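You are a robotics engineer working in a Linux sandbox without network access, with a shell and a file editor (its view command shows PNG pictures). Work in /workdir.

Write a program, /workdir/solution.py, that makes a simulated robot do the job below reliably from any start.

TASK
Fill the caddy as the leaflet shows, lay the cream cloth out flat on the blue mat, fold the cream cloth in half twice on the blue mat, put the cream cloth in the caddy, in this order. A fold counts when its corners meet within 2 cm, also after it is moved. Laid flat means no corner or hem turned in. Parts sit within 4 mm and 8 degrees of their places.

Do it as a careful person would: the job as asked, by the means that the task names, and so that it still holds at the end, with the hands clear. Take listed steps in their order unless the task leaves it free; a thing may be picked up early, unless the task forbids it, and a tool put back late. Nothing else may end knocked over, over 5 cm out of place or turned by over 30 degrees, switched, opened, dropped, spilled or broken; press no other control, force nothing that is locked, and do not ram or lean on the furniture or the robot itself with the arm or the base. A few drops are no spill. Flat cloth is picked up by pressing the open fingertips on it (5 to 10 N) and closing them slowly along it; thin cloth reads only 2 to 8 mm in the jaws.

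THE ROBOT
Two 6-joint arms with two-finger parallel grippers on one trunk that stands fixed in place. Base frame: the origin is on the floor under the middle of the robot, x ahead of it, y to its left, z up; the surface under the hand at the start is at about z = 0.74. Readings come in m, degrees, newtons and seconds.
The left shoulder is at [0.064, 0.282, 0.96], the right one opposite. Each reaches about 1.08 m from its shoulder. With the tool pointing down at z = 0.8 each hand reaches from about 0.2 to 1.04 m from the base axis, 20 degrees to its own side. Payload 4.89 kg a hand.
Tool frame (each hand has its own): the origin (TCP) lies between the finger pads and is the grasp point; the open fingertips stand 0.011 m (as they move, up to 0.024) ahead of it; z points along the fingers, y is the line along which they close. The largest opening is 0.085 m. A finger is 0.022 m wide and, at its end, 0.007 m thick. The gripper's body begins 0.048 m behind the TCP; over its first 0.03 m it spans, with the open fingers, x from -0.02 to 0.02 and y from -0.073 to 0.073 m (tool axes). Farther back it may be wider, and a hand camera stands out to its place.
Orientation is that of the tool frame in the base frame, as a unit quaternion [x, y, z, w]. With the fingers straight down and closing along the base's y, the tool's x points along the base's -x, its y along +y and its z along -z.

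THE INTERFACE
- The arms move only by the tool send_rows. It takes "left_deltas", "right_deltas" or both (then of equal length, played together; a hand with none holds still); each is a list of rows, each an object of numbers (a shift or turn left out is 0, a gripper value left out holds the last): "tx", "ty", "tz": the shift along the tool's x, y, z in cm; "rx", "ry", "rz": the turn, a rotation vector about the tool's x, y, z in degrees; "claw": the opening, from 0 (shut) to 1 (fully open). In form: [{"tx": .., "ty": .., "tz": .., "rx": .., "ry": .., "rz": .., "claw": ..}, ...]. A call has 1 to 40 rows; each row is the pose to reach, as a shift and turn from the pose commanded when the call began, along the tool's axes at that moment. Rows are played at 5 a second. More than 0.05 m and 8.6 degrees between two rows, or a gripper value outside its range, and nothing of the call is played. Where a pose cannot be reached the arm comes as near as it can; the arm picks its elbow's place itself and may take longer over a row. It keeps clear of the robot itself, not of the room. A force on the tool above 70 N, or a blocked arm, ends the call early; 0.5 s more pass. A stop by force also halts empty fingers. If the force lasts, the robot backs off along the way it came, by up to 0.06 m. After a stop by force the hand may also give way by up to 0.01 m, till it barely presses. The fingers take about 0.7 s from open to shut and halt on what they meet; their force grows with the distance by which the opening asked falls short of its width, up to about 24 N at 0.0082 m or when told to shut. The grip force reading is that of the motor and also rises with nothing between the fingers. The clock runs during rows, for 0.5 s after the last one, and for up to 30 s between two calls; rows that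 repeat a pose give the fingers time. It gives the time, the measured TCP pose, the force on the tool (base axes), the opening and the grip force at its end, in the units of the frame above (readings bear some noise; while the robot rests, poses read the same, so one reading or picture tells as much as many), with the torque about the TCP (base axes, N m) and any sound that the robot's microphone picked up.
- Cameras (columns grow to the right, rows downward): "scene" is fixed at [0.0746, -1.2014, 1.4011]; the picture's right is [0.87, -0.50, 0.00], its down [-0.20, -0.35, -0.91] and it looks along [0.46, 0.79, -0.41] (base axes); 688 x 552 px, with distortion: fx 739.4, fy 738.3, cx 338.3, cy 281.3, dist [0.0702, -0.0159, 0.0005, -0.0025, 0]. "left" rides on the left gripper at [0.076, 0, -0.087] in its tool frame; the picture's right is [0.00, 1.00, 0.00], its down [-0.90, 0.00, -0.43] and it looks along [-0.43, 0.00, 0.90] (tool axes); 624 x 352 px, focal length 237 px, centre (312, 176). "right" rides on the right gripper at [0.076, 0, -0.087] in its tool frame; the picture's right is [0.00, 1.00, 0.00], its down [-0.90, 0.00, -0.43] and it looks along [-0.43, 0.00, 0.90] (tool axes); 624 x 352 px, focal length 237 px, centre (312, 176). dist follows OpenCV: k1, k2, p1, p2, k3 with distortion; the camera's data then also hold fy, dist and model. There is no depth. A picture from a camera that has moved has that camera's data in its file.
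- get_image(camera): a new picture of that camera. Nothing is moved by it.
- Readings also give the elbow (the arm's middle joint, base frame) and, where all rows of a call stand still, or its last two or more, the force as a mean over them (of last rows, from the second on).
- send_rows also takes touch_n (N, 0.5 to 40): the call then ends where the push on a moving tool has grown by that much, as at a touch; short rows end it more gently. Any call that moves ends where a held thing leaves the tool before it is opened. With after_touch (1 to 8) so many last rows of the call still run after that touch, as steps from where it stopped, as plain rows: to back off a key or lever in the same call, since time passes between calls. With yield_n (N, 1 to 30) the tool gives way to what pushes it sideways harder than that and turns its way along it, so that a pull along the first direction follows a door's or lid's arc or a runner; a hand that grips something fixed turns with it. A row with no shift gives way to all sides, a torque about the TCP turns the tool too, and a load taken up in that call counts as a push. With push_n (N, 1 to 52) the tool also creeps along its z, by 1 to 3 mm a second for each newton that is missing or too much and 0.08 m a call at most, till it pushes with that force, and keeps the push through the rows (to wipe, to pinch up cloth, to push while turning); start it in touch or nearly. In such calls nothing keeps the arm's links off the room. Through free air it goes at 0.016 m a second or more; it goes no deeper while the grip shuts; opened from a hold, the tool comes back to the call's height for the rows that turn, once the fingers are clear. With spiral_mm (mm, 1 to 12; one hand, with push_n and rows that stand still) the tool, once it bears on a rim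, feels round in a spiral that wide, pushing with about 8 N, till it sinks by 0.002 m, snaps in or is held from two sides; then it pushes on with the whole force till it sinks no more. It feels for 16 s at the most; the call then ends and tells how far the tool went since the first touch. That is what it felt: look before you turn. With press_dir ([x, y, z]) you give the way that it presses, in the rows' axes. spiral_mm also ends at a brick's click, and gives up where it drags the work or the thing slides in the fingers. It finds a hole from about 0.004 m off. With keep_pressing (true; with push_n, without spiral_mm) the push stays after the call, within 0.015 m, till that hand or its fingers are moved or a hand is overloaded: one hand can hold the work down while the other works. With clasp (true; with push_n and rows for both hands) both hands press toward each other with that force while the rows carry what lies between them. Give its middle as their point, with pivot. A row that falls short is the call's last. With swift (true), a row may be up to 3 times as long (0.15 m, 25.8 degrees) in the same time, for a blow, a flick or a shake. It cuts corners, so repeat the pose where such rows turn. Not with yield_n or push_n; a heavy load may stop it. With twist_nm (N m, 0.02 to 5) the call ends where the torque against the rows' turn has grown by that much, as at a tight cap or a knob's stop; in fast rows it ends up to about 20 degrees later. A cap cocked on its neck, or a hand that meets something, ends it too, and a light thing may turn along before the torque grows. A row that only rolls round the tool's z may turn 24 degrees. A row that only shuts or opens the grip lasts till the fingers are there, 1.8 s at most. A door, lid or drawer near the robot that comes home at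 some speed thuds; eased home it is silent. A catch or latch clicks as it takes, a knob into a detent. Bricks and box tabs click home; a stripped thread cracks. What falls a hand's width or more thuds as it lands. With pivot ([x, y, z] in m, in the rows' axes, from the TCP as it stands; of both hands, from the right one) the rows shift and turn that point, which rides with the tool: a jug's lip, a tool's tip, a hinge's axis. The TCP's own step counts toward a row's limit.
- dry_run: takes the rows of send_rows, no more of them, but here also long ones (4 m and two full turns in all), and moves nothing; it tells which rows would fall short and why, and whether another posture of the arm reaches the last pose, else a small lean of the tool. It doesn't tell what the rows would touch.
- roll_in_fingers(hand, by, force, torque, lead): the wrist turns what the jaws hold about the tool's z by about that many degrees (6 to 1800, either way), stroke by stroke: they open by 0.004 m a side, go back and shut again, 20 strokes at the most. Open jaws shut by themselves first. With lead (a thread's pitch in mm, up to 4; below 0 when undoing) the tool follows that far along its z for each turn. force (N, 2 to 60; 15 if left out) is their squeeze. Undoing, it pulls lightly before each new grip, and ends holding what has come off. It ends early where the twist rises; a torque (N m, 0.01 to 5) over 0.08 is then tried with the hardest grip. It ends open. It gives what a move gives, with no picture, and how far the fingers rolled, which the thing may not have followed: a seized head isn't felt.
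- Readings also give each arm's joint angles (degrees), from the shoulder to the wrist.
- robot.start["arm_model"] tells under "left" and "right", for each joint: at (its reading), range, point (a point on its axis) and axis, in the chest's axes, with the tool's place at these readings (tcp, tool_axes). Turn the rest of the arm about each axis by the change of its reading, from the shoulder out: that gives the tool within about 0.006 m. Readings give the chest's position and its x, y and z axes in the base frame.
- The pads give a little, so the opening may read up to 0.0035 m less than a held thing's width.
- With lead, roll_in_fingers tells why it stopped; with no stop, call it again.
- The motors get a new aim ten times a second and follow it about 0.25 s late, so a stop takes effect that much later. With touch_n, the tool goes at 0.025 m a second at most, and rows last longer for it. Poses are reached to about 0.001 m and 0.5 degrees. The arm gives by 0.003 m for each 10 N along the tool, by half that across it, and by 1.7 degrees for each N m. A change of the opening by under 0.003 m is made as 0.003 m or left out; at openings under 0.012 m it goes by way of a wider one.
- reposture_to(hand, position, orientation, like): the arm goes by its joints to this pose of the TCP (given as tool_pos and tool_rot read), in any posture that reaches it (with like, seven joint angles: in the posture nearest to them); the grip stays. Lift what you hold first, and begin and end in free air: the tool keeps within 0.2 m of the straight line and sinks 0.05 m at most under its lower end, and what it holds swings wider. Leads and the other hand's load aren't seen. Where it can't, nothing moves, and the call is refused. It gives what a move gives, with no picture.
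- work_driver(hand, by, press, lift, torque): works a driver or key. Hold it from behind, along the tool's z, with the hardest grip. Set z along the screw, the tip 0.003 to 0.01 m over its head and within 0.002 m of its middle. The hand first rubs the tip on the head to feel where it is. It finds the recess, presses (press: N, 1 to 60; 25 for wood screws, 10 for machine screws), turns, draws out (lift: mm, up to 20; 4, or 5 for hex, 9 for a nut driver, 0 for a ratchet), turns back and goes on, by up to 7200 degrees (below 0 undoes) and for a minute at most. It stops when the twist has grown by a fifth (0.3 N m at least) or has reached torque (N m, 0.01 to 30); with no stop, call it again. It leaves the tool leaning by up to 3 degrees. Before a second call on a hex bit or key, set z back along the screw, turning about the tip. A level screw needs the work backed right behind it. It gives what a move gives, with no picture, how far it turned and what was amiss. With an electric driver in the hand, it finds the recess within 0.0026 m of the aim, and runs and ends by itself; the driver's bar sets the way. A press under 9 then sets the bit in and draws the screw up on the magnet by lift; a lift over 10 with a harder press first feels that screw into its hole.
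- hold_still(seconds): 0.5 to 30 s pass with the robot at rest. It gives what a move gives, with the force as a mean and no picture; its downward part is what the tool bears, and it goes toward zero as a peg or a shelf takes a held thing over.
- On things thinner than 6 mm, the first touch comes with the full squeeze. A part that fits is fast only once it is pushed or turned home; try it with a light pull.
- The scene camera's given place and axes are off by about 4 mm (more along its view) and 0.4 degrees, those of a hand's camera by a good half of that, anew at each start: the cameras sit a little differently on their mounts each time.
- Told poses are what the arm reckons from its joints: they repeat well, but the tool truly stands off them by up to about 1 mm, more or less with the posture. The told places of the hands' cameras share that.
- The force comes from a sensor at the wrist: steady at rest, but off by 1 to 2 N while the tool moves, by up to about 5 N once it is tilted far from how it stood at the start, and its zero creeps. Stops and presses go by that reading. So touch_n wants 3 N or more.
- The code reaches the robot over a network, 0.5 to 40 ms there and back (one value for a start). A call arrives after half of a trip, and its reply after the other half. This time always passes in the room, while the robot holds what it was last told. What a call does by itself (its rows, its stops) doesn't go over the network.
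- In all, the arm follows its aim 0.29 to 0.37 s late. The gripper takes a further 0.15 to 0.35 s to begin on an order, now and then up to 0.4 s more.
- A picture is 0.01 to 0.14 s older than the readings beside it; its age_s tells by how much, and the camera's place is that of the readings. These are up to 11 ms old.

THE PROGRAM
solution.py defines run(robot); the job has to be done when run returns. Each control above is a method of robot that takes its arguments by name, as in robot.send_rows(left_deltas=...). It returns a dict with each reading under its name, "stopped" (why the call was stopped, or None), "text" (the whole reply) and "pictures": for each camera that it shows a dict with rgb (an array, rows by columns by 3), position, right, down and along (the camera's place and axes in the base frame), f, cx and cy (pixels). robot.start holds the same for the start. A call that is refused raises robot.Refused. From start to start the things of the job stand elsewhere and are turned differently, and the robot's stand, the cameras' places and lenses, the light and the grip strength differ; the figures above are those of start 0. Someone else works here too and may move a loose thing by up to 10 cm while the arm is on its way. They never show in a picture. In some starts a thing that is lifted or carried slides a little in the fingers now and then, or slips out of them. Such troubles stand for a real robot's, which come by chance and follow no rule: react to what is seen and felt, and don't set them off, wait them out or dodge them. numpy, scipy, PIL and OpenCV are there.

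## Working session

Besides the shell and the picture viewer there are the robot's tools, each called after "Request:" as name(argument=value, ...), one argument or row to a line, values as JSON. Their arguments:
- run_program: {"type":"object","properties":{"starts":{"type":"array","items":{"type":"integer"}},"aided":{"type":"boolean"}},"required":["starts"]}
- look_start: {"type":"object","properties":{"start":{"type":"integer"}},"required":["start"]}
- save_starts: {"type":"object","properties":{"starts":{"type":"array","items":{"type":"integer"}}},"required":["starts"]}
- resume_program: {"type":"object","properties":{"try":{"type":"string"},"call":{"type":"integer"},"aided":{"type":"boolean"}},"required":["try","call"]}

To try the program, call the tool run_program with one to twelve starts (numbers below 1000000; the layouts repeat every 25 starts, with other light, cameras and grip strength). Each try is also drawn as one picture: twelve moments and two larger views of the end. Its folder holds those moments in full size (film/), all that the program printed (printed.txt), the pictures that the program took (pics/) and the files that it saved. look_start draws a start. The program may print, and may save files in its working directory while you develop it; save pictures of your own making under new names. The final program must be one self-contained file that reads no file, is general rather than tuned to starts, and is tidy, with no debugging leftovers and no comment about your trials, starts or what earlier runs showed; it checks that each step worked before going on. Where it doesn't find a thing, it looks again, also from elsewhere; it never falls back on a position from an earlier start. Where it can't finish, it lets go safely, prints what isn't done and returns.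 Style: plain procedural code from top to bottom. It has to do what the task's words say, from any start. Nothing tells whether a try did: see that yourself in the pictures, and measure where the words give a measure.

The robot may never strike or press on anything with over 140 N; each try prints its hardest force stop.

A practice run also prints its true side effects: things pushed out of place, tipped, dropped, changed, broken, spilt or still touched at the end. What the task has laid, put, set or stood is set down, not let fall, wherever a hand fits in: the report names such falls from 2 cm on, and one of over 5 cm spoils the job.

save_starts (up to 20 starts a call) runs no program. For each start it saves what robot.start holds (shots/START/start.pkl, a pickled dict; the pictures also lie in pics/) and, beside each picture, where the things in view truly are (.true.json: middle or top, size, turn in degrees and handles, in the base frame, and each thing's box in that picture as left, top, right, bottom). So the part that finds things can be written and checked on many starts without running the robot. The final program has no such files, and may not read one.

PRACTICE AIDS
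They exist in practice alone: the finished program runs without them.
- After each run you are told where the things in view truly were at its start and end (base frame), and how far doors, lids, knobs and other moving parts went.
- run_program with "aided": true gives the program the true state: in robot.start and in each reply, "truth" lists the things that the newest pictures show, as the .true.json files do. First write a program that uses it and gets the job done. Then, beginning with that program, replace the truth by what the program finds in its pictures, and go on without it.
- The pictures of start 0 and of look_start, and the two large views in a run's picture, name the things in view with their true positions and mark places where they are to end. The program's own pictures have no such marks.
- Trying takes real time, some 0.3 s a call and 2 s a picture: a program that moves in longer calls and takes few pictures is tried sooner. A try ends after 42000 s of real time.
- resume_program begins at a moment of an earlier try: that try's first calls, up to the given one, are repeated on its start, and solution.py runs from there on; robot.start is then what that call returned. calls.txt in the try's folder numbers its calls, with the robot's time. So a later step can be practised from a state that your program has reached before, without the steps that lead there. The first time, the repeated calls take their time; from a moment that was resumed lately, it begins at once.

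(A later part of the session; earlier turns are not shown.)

```bash
cd /workdir; cat src/30_findparts.py src/35_findcloth.py src/40_motion.py
```

```text
# ---------------------------------------------------------------- finding the parts

RINGS = {part.name: [np.vstack([circle((0, 0, z / 1000), r / 1000) for z, r in piece]) for piece in part.pieces]
         for part in PARTS}


def floor_at(xy):
    """The height of whatever a thing at this place would rest on."""
    place, rot = S['caddy']
    if (np.abs(rot.inv().apply(at(xy, place[2]) - place)[:2]) < CADDY_HALF).all():
        return place[2] + FLOOR_Z
    return MAT_Z if (np.abs(xy[:2] - S['mat'][:2]) < MAT_HALF).all() else TABLE_Z


def part_hulls(pic, part, place, rot):
    """The outline of each piece: its points on the part and their pixel places."""
    hulls = []
    for ring in RINGS[part.name]:
        uv = project(pic, place + rot.apply(ring)).astype(np.float32)
        order = cv2.convexHull(uv, returnPoints=False)[:, 0]
        hulls.append((ring[order], uv[order]))
    return hulls


def part_outline(part):
    def outline(pic, place, rot):
        hulls = part_hulls(pic, part, place, rot)
        from_above = rot.inv().apply(pic['position'] - place)[2] > part.height
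        segments = []
        for points, uv in hulls:
            others = [] if from_above and uv is hulls[-1][1] else [other for _, other in hulls if other is not uv]
            for k in range(len(uv)):
                count = int(min(np.linalg.norm(uv[k] - uv[k - 1]) / 3, 60)) + 1
                run, pixels = (np.linspace(line[k - 1], line[k], count + 1) for line in (points, uv))
                segments += [segment for segment, (u, v) in zip(segments_of(run), segments_of(pixels).mean(1))
                             if all(cv2.pointPolygonTest(other, (float(u), float(v)), True) < -0.5 for other in others)]
        return np.array(segments)
    return outline


def part_evidence(pic, part):
    """Above 0 where a pixel has the part's colours, below 0 where it shows the table, mat or cloth."""
    maps = dict(pic['maps'])
    rows, columns = pic['clear'].shape
    floor = back_project(pic, grid(np.arange(rows), np.arange(columns))[..., ::-1], MAT_Z)
    beside_mat = (np.abs(floor[..., :2] - S['mat'][:2]) > MAT_HALF + 0.005).any(-1)
    maps['blue'], maps['mat'] = maps['blue'] + maps['mat'] * beside_mat, maps['mat'] * ~beside_mat
    place, rot = S['caddy']
    maps['white'] = maps['white'] * (np.abs((floor - place) @ rot.as_matrix())[..., :2] > CADDY_HALF + 0.02).any(-1)
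    weights = dict(table=-1, mat=-1, cloth=-0.6, white=-0.5)
    weights.update(zip(part.colours, (1, 0.8)))
    return np.pad(sum(weight * maps[name] for name, weight in weights.items()) * pic['clear'], 200)


def best_shift(pic, part, evidence, place, rot, reach):
    """The shift in pixels at which the part's shape covers the most evidence, that amount, and the shape's area."""
    hulls = [uv for _, uv in part_hulls(pic, part, place, rot)]
    low, high = np.floor(np.vstack(hulls).min(0)).astype(int), np.ceil(np.vstack(hulls).max(0)).astype(int) + 1
    if (low - reach < -200).any() or (high + reach + 200 > evidence.shape[::-1]).any():
        return np.zeros(2), 0.0, 1.0
    shape = np.zeros((high - low)[::-1], np.float32)
    for uv in hulls:
        cv2.fillConvexPoly(shape, np.int32((uv - low) * 16), 1, shift=4)
    (left, top), (right, bottom) = low + 200 - reach, high + 200 + reach
    _, score, _, spot = cv2.minMaxLoc(cv2.matchTemplate(evidence[top:bottom, left:right], shape, cv2.TM_CCORR))
    return np.array(spot) - reach, score, shape.sum()


def resting(part, middle, rot):
    """The place of the part's foot when it rests, turned by rot, with its middle over a point."""
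    lowest = min(rot.apply(ring)[:, 2].min() for ring in RINGS[part.name])
    return at(middle[:2] - rot.apply(UP * part.height / 2)[:2], floor_at(middle) - lowest)


def middle_of(part, place, rot):
    return place + rot.apply(UP * part.height / 2)


def find_part(pic, part, near=None, span=0.15, fallen=False):
    """The place of the part's foot and its rotation, or None. With fallen, it may also lie or stand on its head."""
    evidence = part_evidence(pic, part)
    own = cv2.morphologyEx(np.uint8(pic['maps'][part.colours[0]] * pic['clear'] > 0.5), cv2.MORPH_OPEN, np.ones((3, 3)))
    _, _, stats, centres = cv2.connectedComponentsWithStats(own)
    spots = [back_project(pic, centres[k], TABLE_Z + part.height / 3)
             for k in 1 + np.argsort(-stats[1:, 4]) if stats[k, 4] > 20]
    spots = [p for p in spots if (np.linalg.norm((p - near)[:2]) < span if near is not None else on_table(p))]
    rots = [Rot.identity()]
    if fallen:
        rots += [turn('x', 180)] + [turn('z', yaw) * turn('y', 90) for yaw in range(0, 360, 15)]
    best = None
    for spot in spots[:3]:
        for rot in rots:
            middle = spot
            for reach in (30, 8, 3):
                place = resting(part, middle, rot)
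                shift, score, area = best_shift(pic, part, evidence, place, rot, reach)
                middle = middle_of(part, place, rot)
                middle = back_project(pic, project(pic, middle) + shift, middle[2])
            score *= 1.0 if rot is rots[0] else 0.93
            if score / area > 0.3 and from_leaflet(middle[None]) > 0 and (best is None or score > best[0]):
                best = score, resting(part, middle, rot), rot
    if best is None:
        return None
    _, place, rot = best
    place, rot, _, share = fit_edges([pic], part_outline(part), place, rot, (0.003, 0.003, 0.0003, 0.3, 0.3, 8),
                                     pivot=middle_of(part, place, rot), reach=3)
    log('   fit', part.name, best[0], share, rot.apply(UP))  # DEV
    return (place, rot) if share > 0.35 else None


def on_table(p):
    return -0.24 < p[0] - S['mat'][0] < 0.47 and -0.8 < p[1] - S['mat'][1] < 0.72


def find_held(pic, part, tool, place, rot):
    """Where a held part really is, given the tool's pose and where the part should be; None if it isn't seen.

    Between the pads it can have slid along the tool's x and z, and tipped about its y."""
    tcp, axes = tool
    pic = dict(pic, clear=np.ones_like(pic['clear']))
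    in_shade = project(pic, tcp + axes.apply((-0.5 * part.radius, 0, -0.028)))[1]
    pic['clear'][int(in_shade if part.height - part.grip > 0.028 else -28):] = 0
    outline = part_outline(part)
    kept = fit_edges([pic], outline, place, rot, (0.0005, 0.0005, 0.0002, 0.3, 0.2, 0), pivot=tcp, frame=axes, reach=2)
    segments = outline(pic, *kept[:2])
    foot = kept[0] + segments[segments[..., 2].max(1) < 0.004] @ kept[1].as_matrix().T
    log('   foot', edge_scores(pic, foot, np.zeros((1, 3)))[0] if len(foot) else 0, kept[3])
    if kept[3] > 0.35 and (len(foot) < 5 or edge_scores(pic, foot, np.zeros((1, 3)))[0] > 0.3):
        return kept[:2]
    segments = place + outline(pic, place, rot) @ rot.as_matrix().T
    shifts = grid(np.arange(-0.008, 0.0081, 0.001), [0], np.arange(-0.006, 0.03, 0.001)).reshape(-1, 3)
    best = (-np.inf,)
    for tip in np.arange(-24, 25, 1.5):
        twist = Rot.from_rotvec(axes.apply((0, tip, 0)), degrees=True)
        scores = edge_scores(pic, tcp + (segments - tcp) @ twist.as_matrix().T, axes.apply(shifts))
        scores -= 0.06 * np.tanh(np.abs(shifts) @ (200, 0, 60) + abs(tip) / 10)
        k = np.argmax(scores)
        if scores[k] > best[0]:
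            best = scores[k], tcp + twist.apply(place - tcp) + axes.apply(shifts[k]), twist * rot
    place, rot, _, share = fit_edges([pic], outline, *best[1:], (0.001, 0.0005, 0.001, 0.7, 1, 0),
                                     pivot=tcp, frame=axes, reach=3)
    log('   SLID in hand', best[0], share)
    return (place, rot) if share > 0.3 else None


def without(pic, part, place, rot):
    """The picture with a part's shape counted as hidden."""
    clear = pic['clear'].copy()
    for _, uv in part_hulls(pic, part, place, rot):
        cv2.fillConvexPoly(clear, np.int32(uv), 0)
        cv2.polylines(clear, [np.int32(uv)], True, 0, 7)
    return dict(pic, clear=clear)


def seat_of(part):
    place, rot = S['caddy']
    return place + rot.apply(part.seat)


def is_seated(pic, part):
    shift, score, area = best_shift(pic, part, part_evidence(pic, part), seat_of(part), Rot.identity(), 0)
    log('seated?', part.name, score / area)
    return score / area > 0.15


# ---------------------------------------------------------------- finding the cloth

def cloth_outline(pic):
    """The outline of the cloth on the table and the mat, as points a millimetre apart; None if it isn't seen."""
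    points = S['mat'] + grid(np.arange(-0.215, 0.3, 0.001), np.arange(-0.23, 0.62, 0.001), [0])[:, :, 0]
    maps = {name: sample(values * pic['clear'], project(pic, points)) for name, values in pic['maps'].items()}
    on_mat = (np.abs(points - S['mat'])[..., :2] < MAT_HALF - 0.003).all(-1)
    cover = maps['cloth'] + on_mat * (maps['table'] + maps['orange'] + maps['brown'] + 0.5 * maps['white'])
    mask = cv2.morphologyEx(np.uint8(cover > 0.5), cv2.MORPH_OPEN, np.ones((3, 3)))
    mask = cv2.morphologyEx(mask, cv2.MORPH_CLOSE, cv2.getStructuringElement(cv2.MORPH_ELLIPSE, (25, 25)))
    contours, _ = cv2.findContours(mask, cv2.RETR_EXTERNAL, cv2.CHAIN_APPROX_NONE)
    contour = max(contours, key=cv2.contourArea, default=None)
    if contour is None or cv2.contourArea(contour) < 5000:
        return None
    return points[contour[:, 0, 1], contour[:, 0, 0], :2]


def area_of(outline):
    return cv2.contourArea(np.float32(outline))


# ---------------------------------------------------------------- moving

def reading(hand, name):
    return np.array(S['now'][f'{hand}_{name}'], float)


def pose(hand):
    return reading(hand, 'tool_pos'), Rot.from_quat(reading(hand, 'tool_rot'))


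def width(hand):
    return float(reading(hand, 'gripper_width'))


def play(paths, **options):
    """Plays rows of (place, rotation, opening) for one or both hands. Tells whether it ended on a touch."""
    count = max(len(path) for path in paths.values())
    for first in range(0, count, 40):
        for hand, path in paths.items():
            tcp, axes = pose(hand)
            options[hand + '_deltas'] = rows = []
            for k in range(first, min(first + 40, count)):
                place, rot, opening = path[min(k, len(path) - 1)]
                numbers = *axes.inv().apply(place - tcp) * 100, *(axes.inv() * rot).as_rotvec(degrees=True)
                rows.append(dict(zip(('tx', 'ty', 'tz', 'rx', 'ry', 'rz'), map(float, numbers))))
                if opening is not None:
                    rows[-1]['claw'] = float(np.clip(opening / FULL_OPEN, 0, 1))
        try:
            S['now'] = S['robot'].send_rows(**options)
        except S['robot'].Refused as refusal:
            raise Trouble(f'a move was refused: {refusal}')
        stopped = S['now']['stopped']
        if stopped and 'as much as was asked' in stopped:
            return True
        if stopped:
            raise Trouble(stopped)
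    return False


def move(goals, step=0.045, **options):
    """Takes one or both hands along straight lines through lists of (place, rotation, opening).

    None keeps a value. Tells whether the move ended on a touch."""
    paths = {hand: [(*pose(hand), None)] for hand in goals}
    for k in range(max(len(way) for way in goals.values())):
        legs = {}
        for hand, way in goals.items():
            (start, before, _), (place, rot, opening) = paths[hand][-1], way[min(k, len(way) - 1)]
            turns = [(down().inv() * r).as_rotvec(degrees=True) for r in (before, before if rot is None else rot)]
            legs[hand] = np.array([start, start if place is None else place]), np.array(turns), opening
        count = 1 + int(max(max(np.linalg.norm(places[1] - places[0]) / step, np.linalg.norm(turns[1] - turns[0]) / 8)
                            for places, turns, _ in legs.values()))
        for hand, (places, turns, opening) in legs.items():
            paths[hand] += [(place, down() * Rot.from_rotvec(twist, degrees=True), opening) for place, twist
                            in zip(np.linspace(*places, count + 1)[1:], np.linspace(*turns, count + 1)[1:])]
    if play({hand: path[1:] for hand, path in paths.items()}, **options):
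        return True
    for hand, path in paths.items():
        miss = (pose(hand)[0] - path[-1][0])[:2 if 'push_n' in options else 3]
        if np.linalg.norm(miss) > 0.012:
            log('short', hand, miss, S['now']['text'][:300])
            raise Trouble(f'the {hand} hand fell short of its goal')
    return False


def stay(hand, opening, rows=3):
    return [(*pose(hand), opening)] * rows


def way_to(hand, place, rot, opening, height=0.94):
    """Waypoints that lead up, across in front of the leaflet, and down to a pose."""
    start = pose(hand)[0]
    if np.linalg.norm((place - start)[:2]) < 0.02 and (pose(hand)[1].inv() * rot).magnitude() < 0.1:
        return [(place, rot, opening)]
    first, last = (at(p, max(p[2], height)) for p in (start, place))
    front = S['mat'][0] + 0.16 if 'mat' in S else np.inf
    before, after = (np.minimum(p, (front, np.inf, np.inf)) for p in (first, last))
    return [(first, None, None), (before, None, opening), (after, rot, opening), (last, rot, opening),
            (place, rot, opening)]


def send(hand, place, rot, opening=FULL_OPEN):
    """Takes a hand to a pose and the other one out of its way."""
    other = 'left' if hand == 'right' else 'right'
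    goals = {hand: way_to(hand, place, rot, opening)}
    side = HANDS[other]
    if side * (pose(other)[0][1] - place[1]) < 0.33 or pose(other)[0][2] < 0.92:
        y = side * max(side * pose(other)[0][1], side * place[1] + 0.36)
        goals[other] = way_to(other, np.array([0.56, np.clip(y, -0.62, 0.52), 0.98]), down(), FULL_OPEN)
    move(goals)


def look(hand):
    reply = S['robot'].get_image(camera=hand)
    dump(hand, reply)  # DEV
    return prepared(reply['pictures'][hand], width(hand), S['mount'][hand])


def look_from(hand, place, rot):
    send(hand, place, rot)
    return look(hand)


def reach_left(hand, place, rot):
    """By how much the arm could stretch further at this pose; below 0 where it is out of reach."""
    side, fingers = HANDS[hand], rot.apply(UP)
    wrist = place - 0.242 * fingers - (0.06, 0.42 * side, 0.96)
    bearing = np.arctan2(wrist[1], wrist[0]) + side * np.arcsin(0.133 / max(np.hypot(*wrist[:2]), 0.14))
    across = np.array([-np.sin(bearing), np.cos(bearing), 0])
    return 0.817 - np.linalg.norm(wrist - across * (wrist @ across) - 0.1 * unit(np.cross(fingers, across)))


def hand_points(opening):
    """Points on the outside of the fingers, the gripper's body and the camera, in the tool's axes."""
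    half = opening / 2
    flank = [(half, ahead(opening)), (half + 0.008, ahead(opening)), (half + 0.016, -0.015), (half + 0.03, -0.035),
             (0.073, -0.05), (0.06, -0.09)]
    return np.array([(x, side * y, z) for side in (-1, 1) for x in (-0.011, 0.011) for y, z in flank]
                    + [(x, 0, z) for x in (-0.04, 0.04) for z in (-0.08, -0.14, -0.2)]
                    + [(x, y, z) for x, z in ((0.06, -0.08), (0.095, -0.075)) for y in (-0.025, 0, 0.025)])


def clearance(points, skip=None):
    """How far the nearest of the points is from the leaflet, the caddy, a heap of cloth and the parts but skip."""
    points = points.reshape(-1, 3)
    place, rot = S['caddy']
    local = rot.inv().apply(points - place)
    outside = (np.abs(local[:, :2]) - CADDY_HALF).max(1)
    inside = (BIN_HALF - np.abs(local - BIN_MIDDLE)[:, :2]).min(1)
    gaps = [from_leaflet(points), np.max([outside, inside, local[:, 2] - RIM_Z], 0).min()]
    if area_of(S['cloth']) < 0.7 * CLOTH_SIZE.prod():
        low, high = at(S['cloth'].min(0), 0), at(S['cloth'].max(0), TABLE_Z + 0.05)
        gaps.append(np.maximum(low - points, points - high).max(1).min())
    for part in PARTS:
        if part is not skip and part.name in S['parts']:
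            place, rot = S['parts'][part.name]
            x, y, z = rot.inv().apply(points - place).T
            gaps.append(np.max([np.hypot(x, y) - part.radius, z - part.height, -z], 0).min())
    return min(gaps)
```

```bash
cd /workdir; cat src/50_parts.py src/90_run.py dev/devlog.py dev/build.py dev/lib.py
```

```text
# ---------------------------------------------------------------- the survey

def first_found(what, find, hand, views):
    """Looks from one view after the other till find sees the thing."""
    for place, rot in views:
        found = find(look_from(hand, np.array(place), rot))
        if found is not None:
            return found
    raise Trouble(f'the {what} was not found')


def locate_caddy():
    x, y = S['mat'][:2] + (0, -0.35)
    S['caddy'] = first_found('caddy', lambda pic: find_caddy(pic, (x, y), 0.17, np.arange(-30, 31, 3)), 'right',
                             [((x + 0.04, y + dy, 1.04), down(0, lean)) for dy, lean in ((0, -20), (0.1, -20), (-0.05, -5))])


def calibrate(hand, outline, place, rot, slack, views):
    """Finds how a camera sits on its mount from views of a known thing. Gives that thing's pose, or None."""
    send(hand, place + rot.apply(views[0][0]), views[0][1])
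    pics = []
    for shift, axes in views:
        move({hand: [(place + rot.apply(shift), axes, FULL_OPEN)] * 2})
        pics.append(look(hand))
    place, rot, mount, share = fit_edges(pics, outline, place, rot, slack, mount_slack=(0.003, 0.3), reach=9)
    log('calibrated', hand, mount[:3] * 1000, np.degrees(mount[3:]), share, place)
    if share > 0.6:
        S['mount'][hand] = mount
        return place, rot


def locate_mat():
    S['mat'] = first_found('mat', find_mat, 'right', [((x, y, 1.06), down(0, -20))
                                                      for x, y in ((0.72, -0.15), (0.65, -0.25), (0.78, -0.05))])


def locate_cloth():
    x, y = S['mat'][:2]
    S['cloth'] = first_found('cloth', cloth_outline, 'left',
                             [((x + dx, y + dy, 1.02), down(0, -20)) for dx, dy in ((-0.02, 0.33), (0, 0.1), (0.1, 0.4))])


def note_parts(pic, parts, fallen=False):
    for part in parts:
        found = find_part(pic, part, fallen=fallen) if part.name not in S['parts'] else None
        if found is not None:
            S['parts'][part.name] = found
            log('  saw', part.name, found[0], found[1].apply(UP))


def table_views():
    """Views that between them show the whole table from several sides."""
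    views = [('left', 0.06, 0.36, 0, 0), ('left', 0.10, 0.27, 0, 15), ('left', 0.08, 0.44, -20, 15),
             ('left', 0.02, 0.42, 0, -20), ('right', 0.04, 0, 0, -10), ('right', 0.04, -0.35, 0, -10),
             ('left', 0.12, 0.25, 45, 10), ('left', 0.12, 0.48, -45, 10), ('right', 0.06, -0.5, 0, 15),
             ('right', 0.06, 0, 0, 20)]
    return [(hand, at(S['mat'][:2] + (x, y), 1.04), down(yaw, lean)) for hand, x, y, yaw, lean in views]


def survey():
    """Finds the mat, the caddy, the leaflet and the parts."""
    move({hand: [(at(pose(hand)[0], 1.06), None, FULL_OPEN), (np.array([0.65, 0.27 * side, 1.06]), down(), FULL_OPEN)]
          for hand, side in HANDS.items()})
    locate_mat()
    for _ in range(3):
        locate_caddy()
        caddy = calibrate('right', caddy_outline, *S['caddy'], (0.005, 0.005, 0, 0, 0, 2),
                          [((0.06, 0, 0.22), down(0, -15)), ((0.11, -0.02, 0.15), down(-60)), ((0.13, 0, 0.14), down()),
                           ((0.11, 0.03, 0.15), down(90)), ((0.11, 0.02, 0.15), down(135))])
        if caddy:
            S['caddy'] = caddy
            break
    else:
        raise Trouble('the camera could not be set true on the caddy')
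    locate_mat()
    x, y = S['mat'][:2]
    S['leaflet'] = first_found('leaflet', find_leaflet, 'right',
                               [((x + 0.03, y + dy, 1.02), down(0, 15)) for dy in (-0.05, 0.08, -0.15)])
    log('mat', S['mat'], 'leaflet', S['leaflet'][0], heading(S['leaflet'][1].apply((1, 0, 0))))
    calibrate('left', mat_outline, S['mat'], Rot.identity(), (0.0007, 0.0007, 0, 0, 0, 0),
              [((0, 0.05, 0.24), down(0, -20)), ((0, 0.02, 0.19), down(-90, -10)), ((0, 0.02, 0.19), down(-45, 5))])
    locate_cloth()
    for hand, place, rot in table_views()[:4]:
        if len(S['parts']) < len(PARTS):
            note_parts(look_from(hand, place, rot), PARTS)


# ---------------------------------------------------------------- filling the caddy

def search(part):
    """Looks for a part from view after view, whether it stands or lies."""
    views = table_views()
    views.sort(key=lambda view: np.linalg.norm(view[1][:2] - S['lost_at'][:2]) if 'lost_at' in S else 0)
    for hand, place, rot in views:
        note_parts(look_from(hand, place, rot), [part], fallen=True)
        if part.name in S['parts']:
            return True
    return False


def gap_for(part):
    return 2 * part.radius + 0.024


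def plan_grip(part, place, rot):
    """The hand and the pose with which to take a part: within reach, clear of the rest, as upright as can be."""
    axis = rot.apply(UP)
    points = hand_points(gap_for(part))
    if axis[2] > 0.7:
        grips = [(place + axis * part.grip, down(yaw, lean), abs(lean) * 2e-4 + abs(yaw - 45) * 1e-5)
                 for yaw in range(-120, 121, 15) for lean in (0, 15, 30, 40, -15, -30)]
    else:
        raise Trouble(f'the {part.name} does not stand')
    plans = []
    for hand in HANDS:
        for tcp, axes, cost in grips:
            reach = min(reach_left(hand, tcp + UP * rise, axes) for rise in (0, 0.145))
            room = clearance(tcp + axes.apply(points) + UP * np.array([0, 0.05, 0.1])[:, None, None], part)
            direct = hand == 'right' and axes.apply(UP)[2] < -0.999 and tcp[1] < S['mat'][1] + MAT_HALF[1]
            if reach > 0 and (direct or hand == 'left' or tcp[1] < S['mat'][1]):
                plans.append((2 * min(reach, 0.015) + min(room, 0.02) - cost + 0.01 * direct, room, hand, tcp, axes, direct))
    if not plans:
        raise Trouble(f'the {part.name} is out of reach')
    best = max(plans, key=lambda plan: plan[0])
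    log('  grip', best[2], best[3], 'z', best[4].apply(UP), 'yaw', heading(-best[4].apply((1, 0, 0))), 'room', best[1])
    return best[2:]


def pick_up(part):
    """Takes hold of a part after a close look at it. Gives the hand, and whether it can go straight to the caddy."""
    for _ in range(5):
        place, rot = S['parts'].pop(part.name)
        S['lost_at'] = place
        hand, tcp, axes, direct = plan_grip(part, place, rot)
        top = max(p[2] for p in (place, place + rot.apply(UP * part.height))) + 0.05
        send(hand, at(tcp, max(top, tcp[2] + 0.06)), axes, gap_for(part))
        found = find_part(look(hand), part, near=place, fallen=True)
        if found is None:
            raise Trouble(f'the {part.name} is no longer there')
        shift = middle_of(part, *found) - middle_of(part, place, rot)
        log('  close', found[0], 'shift', shift, 'axis', found[1].apply(UP), truth_of(part, *found))
        if np.linalg.norm(shift) < 0.012 and found[1].apply(UP) @ rot.apply(UP) > 0.98:
            break
        S['parts'][part.name] = found
    else:
        raise Trouble(f'the {part.name} is seen at a new place each time')
    tcp = tcp + shift
    move({hand: [(at(tcp, pose(hand)[0][2] - 0.02), axes, None)]})
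    if move({hand: [(tcp, axes, None)]}, step=0.02, touch_n=8):
        raise Trouble(f'the fingers met something on the way to the {part.name}')
    play({hand: stay(hand, 0)})
    log('  width', width(hand), reading(hand, 'finger_force'))
    if not 0.012 < width(hand) < 2 * part.radius + 0.004:
        raise Trouble(f'the {part.name} is not in the fingers')
    place, rot = found
    place = place - axes.apply((0, 1, 0)) * axes.inv().apply(middle_of(part, place, rot) - pose(hand)[0])[1]
    hold(hand, part, place, rot)
    return hand, direct


def hold(hand, part, place, rot):
    """Notes how the part sits in the hand."""
    tcp, axes = pose(hand)
    S['held'] = hand, part, axes.inv().apply(place - tcp), axes.inv() * rot


def held_pose():
    hand, _, place, rot = S['held']
    tcp, axes = pose(hand)
    return tcp + axes.apply(place), axes * rot


def look_at_held():
    """Corrects how the part sits in the hand from a new picture; gives that picture with the part blanked."""
    hand, part = S['held'][:2]
    pic = look(hand)
    found = find_held(pic, part, pose(hand), *held_pose())
    if width(hand) < 0.012:
        raise Trouble(f'the {part.name} is no longer in the fingers')
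    if found is None: log('  NOT SEEN in hand')  # DEV
    found = found or held_pose()
    log('  held', (found[0] - held_pose()[0]) * 1000, found[1].apply(UP), truth_of(part, *found))
    hold(hand, part, *found)
    return without(pic, part, *found)


def upright_at(foot, yaw=None):
    """The waypoint at which the held part stands upright with its foot at a place."""
    hand, _, place, rot = S['held']
    axes = Rot.align_vectors([UP], [held_pose()[1].apply(UP)])[0] * pose(hand)[1]
    if yaw is not None:
        axes = turn('z', yaw + 90 - heading(axes.apply((0, 1, 0)))) * axes
    return foot - axes.apply(place), axes, None


def carry(foot, yaw):
    """Carries the held part, upright, to just over a place; it goes only as high as it has to."""
    hand, part = S['held'][:2]
    start, front = held_pose()[0], S['mat'][0] + 0.16
    for rise in np.arange(0.02, 0.15, 0.025):
        z = max(start[2] + rise, foot[2])
        feet = [at(start, z), at((min(start[0], front), start[1]), z), at(foot, z)]
        way = [upright_at(feet[0]), upright_at(feet[1]), upright_at(feet[2], yaw), upright_at(foot, yaw)]
        points = [np.linspace(a + circle((0, 0, 0), part.radius, 8), b + circle((0, 0, 0), part.radius, 8), 30)
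                  for a, b in zip(feet, feet[1:])]
        points += [np.linspace(*[tcp + axes.apply(hand_points(2 * part.radius)) for tcp, axes, _ in leg], 30)
                   for leg in zip(way, way[1:3])]
        if min(clearance(p[2:], part) for p in points) > 0.012:
            break
    log('  carry', rise)
    move({hand: way}, step=0.03)


def let_go(rise=0.0):
    hand, part = S['held'][:2]
    S['parts'][part.name] = held_pose()
    del S['held']
    tcp, axes = pose(hand)
    move({hand: stay(hand, gap_for(part)) + [(at(tcp, max(tcp[2] + 0.06, 0.9)), axes, None)]}, step=0.025)


def stand_on_mat():
    """Stands the held part on the middle of the mat, where both hands reach it."""
    hand, part = S['held'][:2]
    foot = S['mat'] + (0, 0.02, 0)
    now = heading(pose(hand)[1].apply((0, 1, 0))) - 90
    yaws = sorted(range(-120, 121, 15), key=lambda yaw: abs((yaw - now + 180) % 360 - 180))
    yaw = max(yaws, key=lambda yaw: min(reach_left(hand, *upright_at(foot + UP * 0.1, yaw)[:2]), 0.01))
    other = 'left' if hand == 'right' else 'right'
    move({other: way_to(other, at((0.6, foot[1] + 0.38 * HANDS[other]), 0.98), down(), FULL_OPEN)})
    carry(foot + UP * 0.02, yaw)
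    look_at_held()
    move({hand: [upright_at(foot + UP * 0.008)]})
    if not move({hand: [upright_at(foot - UP * 0.015)]}, step=0.003, touch_n=3):
        raise Trouble(f'the {part.name} did not meet the mat')
    log('  set', held_pose()[0] - foot)
    let_go()
    S['parts'][part.name] = at(S['parts'][part.name][0], MAT_Z), Rot.identity()


def aim_at_seat(part):
    """Looks at the held part and at its seat; gives the place of the seat, or None if the caddy has been moved."""
    pic = look_at_held()
    for seated in PARTS[:min(S['filled'], 3)]:
        pic = without(pic, seated, seat_of(seated), Rot.identity())
    place, rot, _, share = fit_edges([pic], caddy_outline, *S['caddy'], (0.002, 0.002, 0, 0, 0, 0.5), reach=7)
    log('  caddy', (place - S['caddy'][0]) * 1000, share, truth_of(None, place, rot))
    if share < 0.55:
        return None
    S['caddy'] = place, rot
    if part is STOPPER:
        place, rot, _, share = fit_edges([pic], part_outline(ROLL), seat_of(ROLL), Rot.identity(),
                                         (0.003, 0.003, 0, 0, 0, 0), reach=9)
        log('  roll', (place - seat_of(ROLL)) * 1000, share, truth_of(ROLL, place, rot))
        return at(place, seat_of(part)[2]) if share > 0.4 else None
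    return seat_of(part)


def push_home(seat):
    """Pushes on the held part, giving way sideways, for as long as it sinks toward its seat."""
    for _ in range(8):
        before = pose('right')[0][2]
        play({'right': stay('right', None, 6)}, push_n=10, yield_n=1.5)
        log('  push', held_pose()[0] - seat, reading('right', 'contact_force'), reading('right', 'torque'))
        if before - pose('right')[0][2] < 0.001 or held_pose()[0][2] < seat[2]:
            break
    move({'right': [(pose('right')[0] + UP * 0.0003 * reading('right', 'contact_force')[2], None, None)]})


def insert():
    """Puts the part in the right hand into its seat, aiming from over the caddy's plain floor."""
    part = S['held'][1]
    mouth = TABLE_Z + part.mouth
    beside = S['caddy'][1].apply((-0.075, -0.2 * part.seat[1], 0))
    carry(at(seat_of(part) + beside, mouth + 0.015), 90)
    for miss in [np.zeros(3)] * 2 + list(circle((0, 0, 0), 0.001, 4)[:4]):
        move({'right': [upright_at(at(seat_of(part) + beside, mouth + 0.015))]}, step=0.02)
        seat = aim_at_seat(part)
        if seat is None:
            stand_on_mat()
            locate_caddy()
            raise Trouble('the caddy has been moved')
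        move({'right': [upright_at(at(seat + miss, mouth + rise)) for rise in (0.015, 0.008)]}, step=0.02)
        touched = move({'right': [upright_at(seat + miss - UP * 0.012)]}, step=0.004, touch_n=6)
        above = held_pose()[0][2] - seat[2]
        log('  down', touched, above, reading('right', 'contact_force'), reading('right', 'torque'))
        if touched and above > 0.003:
            push_home(seat)
        if touched and held_pose()[0][2] - seat[2] < 0.003:
            let_go()
            return
        move({'right': [(pose('right')[0] + UP * (mouth + 0.012 - held_pose()[0][2]), None, None)]}, step=0.01)
    stand_on_mat()
    raise Trouble(f'the {part.name} does not go in')


def free_hands():
    """Sets down what is held where it is, opens the hands and lifts them."""
    for hand in HANDS:
        tcp, axes = pose(hand)
        if S.get('held', [None])[0] == hand:
            S['lost_at'] = tcp
            if width(hand) > 0.012:
                move({hand: [(at(tcp, TABLE_Z + 0.02), axes, None)]}, step=0.004, touch_n=4)
            del S['held']
        if tcp[2] < 0.92:
            opening = min(width(hand) + 0.024, FULL_OPEN)
            move({hand: stay(hand, opening) + [(at(tcp, 0.93), axes, opening)]}, step=0.025)


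def put_in_caddy(part):
    for _ in range(12):
        try:
            if part.name not in S['parts'] and not search(part):
                raise Trouble(f'the {part.name} was not found')
            hand, direct = pick_up(part)
            if not direct:
                stand_on_mat()
                continue
            insert()
            move({'right': [(pose('right')[0] + (0, -0.02, 0.02), None, FULL_OPEN)]})
            if is_seated(look('right'), part):
                S['parts'][part.name] = seat_of(part), Rot.identity()
                log('  in', truth_of(part, seat_of(part), Rot.identity()))
                return
            del S['parts'][part.name]
        except Trouble as trouble:
            log('TROUBLE', trouble, [pose(h)[0] for h in HANDS])
            free_hands()
            S['robot'].get_image(camera='scene')  # DEV
            if any(t in str(trouble) for t in ('not found', 'not stand', 'not go in', 'caddy has')): raise  # DEV
    raise Trouble(f'the {part.name} could not be put in')


def fill_caddy():
    for part in PARTS:
        log('PART', part.name)
        put_in_caddy(part)
        S['filled'] += 1


# ---------------------------------------------------------------- the job

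def run(robot):
    S.clear()
    S.update(robot=robot, now=robot.start, mount={hand: np.zeros(6) for hand in HANDS}, parts={}, filled=0)
    try:
        survey()
        fill_caddy()
        locate_cloth()
    except Trouble as trouble:
        log('GAVE UP', trouble)
        print('Not done:', trouble)


import os, time
np.set_printoptions(precision=4, suppress=True, linewidth=200)
_NAMES = {'starch bottle': 'blue starch bottle', 'stain stick': 'yellow stain stick', 'clothes brush': 'round clothes brush', 'lint roll': 'green lint roll', 'stopper': 'orange stopper'}
def log(*a):
    t = S['now']['time'] if 'now' in S else 0
    line = f'{t:6.1f} ' + ' '.join(f'{x:.4g}' if isinstance(x, float) else str(x) for x in a)
    if 'robot' in S:
        with open('log.txt', 'a') as f: f.write(line + '\n')
    elif S.get('verbose'): print(line)
def truth_of(part, place, rot):
    name = _NAMES[part.name] if part else 'caddy'
    T = [t for t in S.get('truth') or [] if t['name'] == name and 'centre' in t]
    if not T: return ''
    c = middle_of(part, place, rot) if part else place + UP * 0.032
    return f"| err {np.round((c - T[0]['centre']) * 1000, 1)} tilt {T[0]['tilt']}"
def true_cloth():
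    T = [t for t in S.get('truth') or S['now'].get('truth') or [] if t['name'] == 'cream cloth']
    return T[0] if T else None
def variant():
    return int(os.getcwd().split('start')[-1]) // 25
def dump(hand, reply):
    import pickle, inspect
    S['truth'] = reply.get('truth')
    S['n'] = S.get('n', 0) + 1
    d = {k: v for k, v in S.items() if k not in ('robot', 'now', 'held')}
    d['now'] = {k: v for k, v in S['now'].items() if k not in ('pictures', 'arm_model')}
    if 'held' in S: d['held'] = (S['held'][0], S['held'][1].name, *S['held'][2:])
    who = [f.function for f in inspect.stack()[2:5] if f.function != 'look_from'][0]
    pickle.dump((hand, dict(reply['pictures'][hand]), d), open(f"d{S['n']:03d}_{who}.pkl", 'wb'))
def restore(robot, f):
    import pickle, glob
    d = pickle.load(open(sorted(glob.glob('/workdir/runs/' + f))[-1], 'rb'))[2]
    S.clear(); S.update(d); S.update(robot=robot, now=robot.start)
    if 'held' in S: S['held'] = (S['held'][0], {p.name: p for p in PARTS}[S['held'][1]], *S['held'][2:])
"""build.py dev [extra files replacing 90_run] | build.py final"""
import glob, sys, re, ast
files = sorted(glob.glob('/workdir/src/*.py'))
if sys.argv[1] == 'dev':
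    s = ''.join(open(f).read() for f in files + ['/workdir/dev/devlog.py'] + sys.argv[2:])
else:
    s = ''.join(open(f).read() for f in files)
    drop = set()
    for n in ast.walk(ast.parse(s)):
        if isinstance(n, ast.Expr) and isinstance(n.value, ast.Call) and getattr(n.value.func, 'id', '') == 'log':
            drop |= set(range(n.lineno, n.end_lineno + 1))
    s = ''.join(l for k, l in enumerate(s.splitlines(True), 1) if k not in drop and '# DEV' not in l)
compile(s, 'solution.py', 'exec')
open('/workdir/solution.py', 'w').write(s)
print(len(s.splitlines()), 'lines')
import glob, json, sys, re, os
for _f in sorted(glob.glob('/workdir/src/[0-8]*.py')) + ['/workdir/dev/devlog.py']:
    exec(compile(open(_f).read(), _f, 'exec'))
np.set_printoptions(precision=4, suppress=True, linewidth=170)
def load(f, w=0.085, mount=np.zeros(6)):
    j = json.load(open(f.replace('.png', '.json')))
    j['rgb'] = cv2.imread(f)[..., ::-1].copy()
    p = prepared(j, w, mount); p['file'] = f
    return p
def draw(p, outline, place, rot, im=None, k=2, col=(0, 255, 0)):
    if im is None:
        im = cv2.resize((p['rgb'][..., ::-1] * (0.6 + 0.4 * p['clear'][..., None])).astype(np.uint8), None, fx=k, fy=k, interpolation=cv2.INTER_CUBIC)
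    if outline is not None:
        for u in project(p, place + outline(p, place, rot).mean(1) @ rot.as_matrix().T):
            u = np.round((u + 0.5) * k - 0.5).astype(int)
            if 0 <= u[0] < im.shape[1] and 0 <= u[1] < im.shape[0]: im[u[1], u[0]] = col
    return im
def tile(ims, cols, out='/workdir/view/a.png'):
    h = max(i.shape[0] for i in ims); w = max(i.shape[1] for i in ims)
    T = np.zeros(((len(ims) + cols - 1) // cols * h, cols * w, 3), np.uint8)
    for k, i in enumerate(ims): T[k // cols * h:k // cols * h + i.shape[0], k % cols * w:k % cols * w + i.shape[1]] = i
    cv2.imwrite(out, T)
import pickle
PN = {p.name: p for p in PARTS}
def undump(f):
    hand, raw, d = pickle.load(open(f, 'rb'))
    S.clear(); S.update(d); S['verbose'] = VERBOSE[0]
    if 'held' in S: S['held'] = (S['held'][0], PN[S['held'][1]], *S['held'][2:])
    return hand, prepared(raw, width(hand), S['mount'][hand])
VERBOSE = [False]
```

```bash
cd /workdir; tail -30 runs/031_start2/log.txt; sed -n 115,135p runs/031_start2/calls.txt | cut -c1-200; ls runs/031_start2 | head -60
```

```text
 230.6   held [-0.0514 -0.1349 -0.0217] [0.0011 0.0057 1.    ] | err [-0.2 -0.3 -0.4] tilt 0
 230.6   caddy [-0.1272 -0.1291  0.    ] 0.8693 | err [0.1 0.1 0. ] tilt 0
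 234.3   down True 0.05223 [-0.3  0.5  1.1] [-0.1  -0.03  0.04]
 236.1   push [0.0006 0.0002 0.0522] [-1.5  0.7  9.6] [-0.07  0.09  0.04]
 239.4    in hand 0.5967 0.6087
 239.4   held [ 0.177  -0.0459  1.1023] [ 0.0016 -0.0083  1.    ] | err [-0.4 -1.1  0.6] tilt 1
 239.4   caddy [0.3096 0.2093 0.    ] 0.7403 | err [0.4 0.3 0. ] tilt 0
 243.2   down True 0.05333 [-0.6  0.4  0.8] [-0.09  0.04  0.05]
 245.1   push [0.0007 0.0005 0.0533] [-2.1  0.7  9.5] [-0.06  0.11  0.04]
 248.3    in hand 0.6379 0.6277
 248.3   held [-0.1261 -0.1687 -0.334 ] [0.0058 0.0075 1.    ] | err [ 0.1 -1.   0.5] tilt 1
 248.3   caddy [-0.1419 -0.3132  0.    ] 0.8954 | err [0.2 0.  0. ] tilt 0
 252.1   down True 0.05299 [-0.2  0.5  0.4] [-0.07 -0.02  0.03]
 253.9   push [0.0005 0.0005 0.053 ] [-0.1 -0.4  9. ] [-0.15 -0.03  0.02]
 257.1    in hand 0.6597 0.652
 257.1   held [-0.4804  0.1411 -0.5032] [0.0056 0.0023 1.    ] | err [-0.2 -0.4 -0.7] tilt 1
 257.1   caddy [-0.0171  0.1806  0.    ] 0.9085 | err [0.2 0.2 0. ] tilt 0
 261.0   down True 0.05238 [0.3 0.  0.9] [-0.08 -0.03  0.03]
 262.8   push [ 0.0001 -0.0002  0.0524] [-0.7  0.5  9.4] [-0.04  0.01  0.03]
 266.1    in hand 0.6662 0.6752
 266.1   held [ 0.0737  0.019  -0.1799] [-0.0001 -0.0028  1.    ] | err [ 0.6  0.1 -0.1] tilt 0
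 266.1   caddy [-0.0237  0.1311  0.    ] 0.8889 | err [0.2 0.3 0. ] tilt 0
 269.9   down True 0.05231 [-0.7  0.7  1.2] [-0.09  0.03  0.03]
 271.7   push [ 0.0004 -0.0008  0.0522] [-0.4  1.7  9.6] [ 0.09 -0.01  0.03]
 275.1   carry 0.07
 280.8    in hand 0.5592 0.6387
 280.8   held [0.2998 0.1867 0.2842] [-0.0009 -0.0035  1.    ] | err [ 0.2 -0.5 -0.2] tilt 1
 283.5   set [-0.      0.      0.0001]
 285.9 TROUBLE the lint roll does not go in [array([0.5997, 0.3454, 0.9798]), array([ 0.7251, -0.0357,  0.9004])]
 288.1 GAVE UP the lint roll does not go in
115 210.3 s send_rows
116 210.3 s get_image
117 211.4 s send_rows
118 214.1 s send_rows
119 215.9 s send_rows
120 220.7 s send_rows
121 221.5 s send_rows
122 221.5 s get_image
123 223.7 s send_rows
124 225.5 s send_rows
125 227.3 s send_rows
126 228.1 s send_rows
127 229.1 s send_rows
128 230.6 s send_rows
129 230.6 s get_image
130 232.6 s send_rows
131 234.3 s send_rows
132 236.1 s send_rows
133 237.0 s send_rows
134 238.0 s send_rows
135 239.4 s send_rows
calls.txt
d001_first_found.pkl
d002_first_found.pkl
d003_calibrate.pkl
d004_calibrate.pkl
d005_calibrate.pkl
d006_calibrate.pkl
d007_calibrate.pkl
d008_first_found.pkl
d009_first_found.pkl
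d010_calibrate.pkl
d011_calibrate.pkl
d012_calibrate.pkl
d013_first_found.pkl
d014_survey.pkl
d015_pick_up.pkl
d016_look_at_held.pkl
d017_pick_up.pkl
d018_look_at_held.pkl
d019_put_in_caddy.pkl
d020_pick_up.pkl
d021_look_at_held.pkl
d022_pick_up.pkl
d023_look_at_held.pkl
d024_put_in_caddy.pkl
d025_pick_up.pkl
d026_look_at_held.pkl
d027_pick_up.pkl
d028_look_at_held.pkl
d029_put_in_caddy.pkl
d030_pick_up.pkl
d031_look_at_held.pkl
d032_pick_up.pkl
d033_look_at_held.pkl
d034_look_at_held.pkl
d035_look_at_held.pkl
d036_look_at_held.pkl
d037_look_at_held.pkl
d038_look_at_held.pkl
d039_look_at_held.pkl
film
film.png
log.txt
pics
printed.txt
solution.py
```

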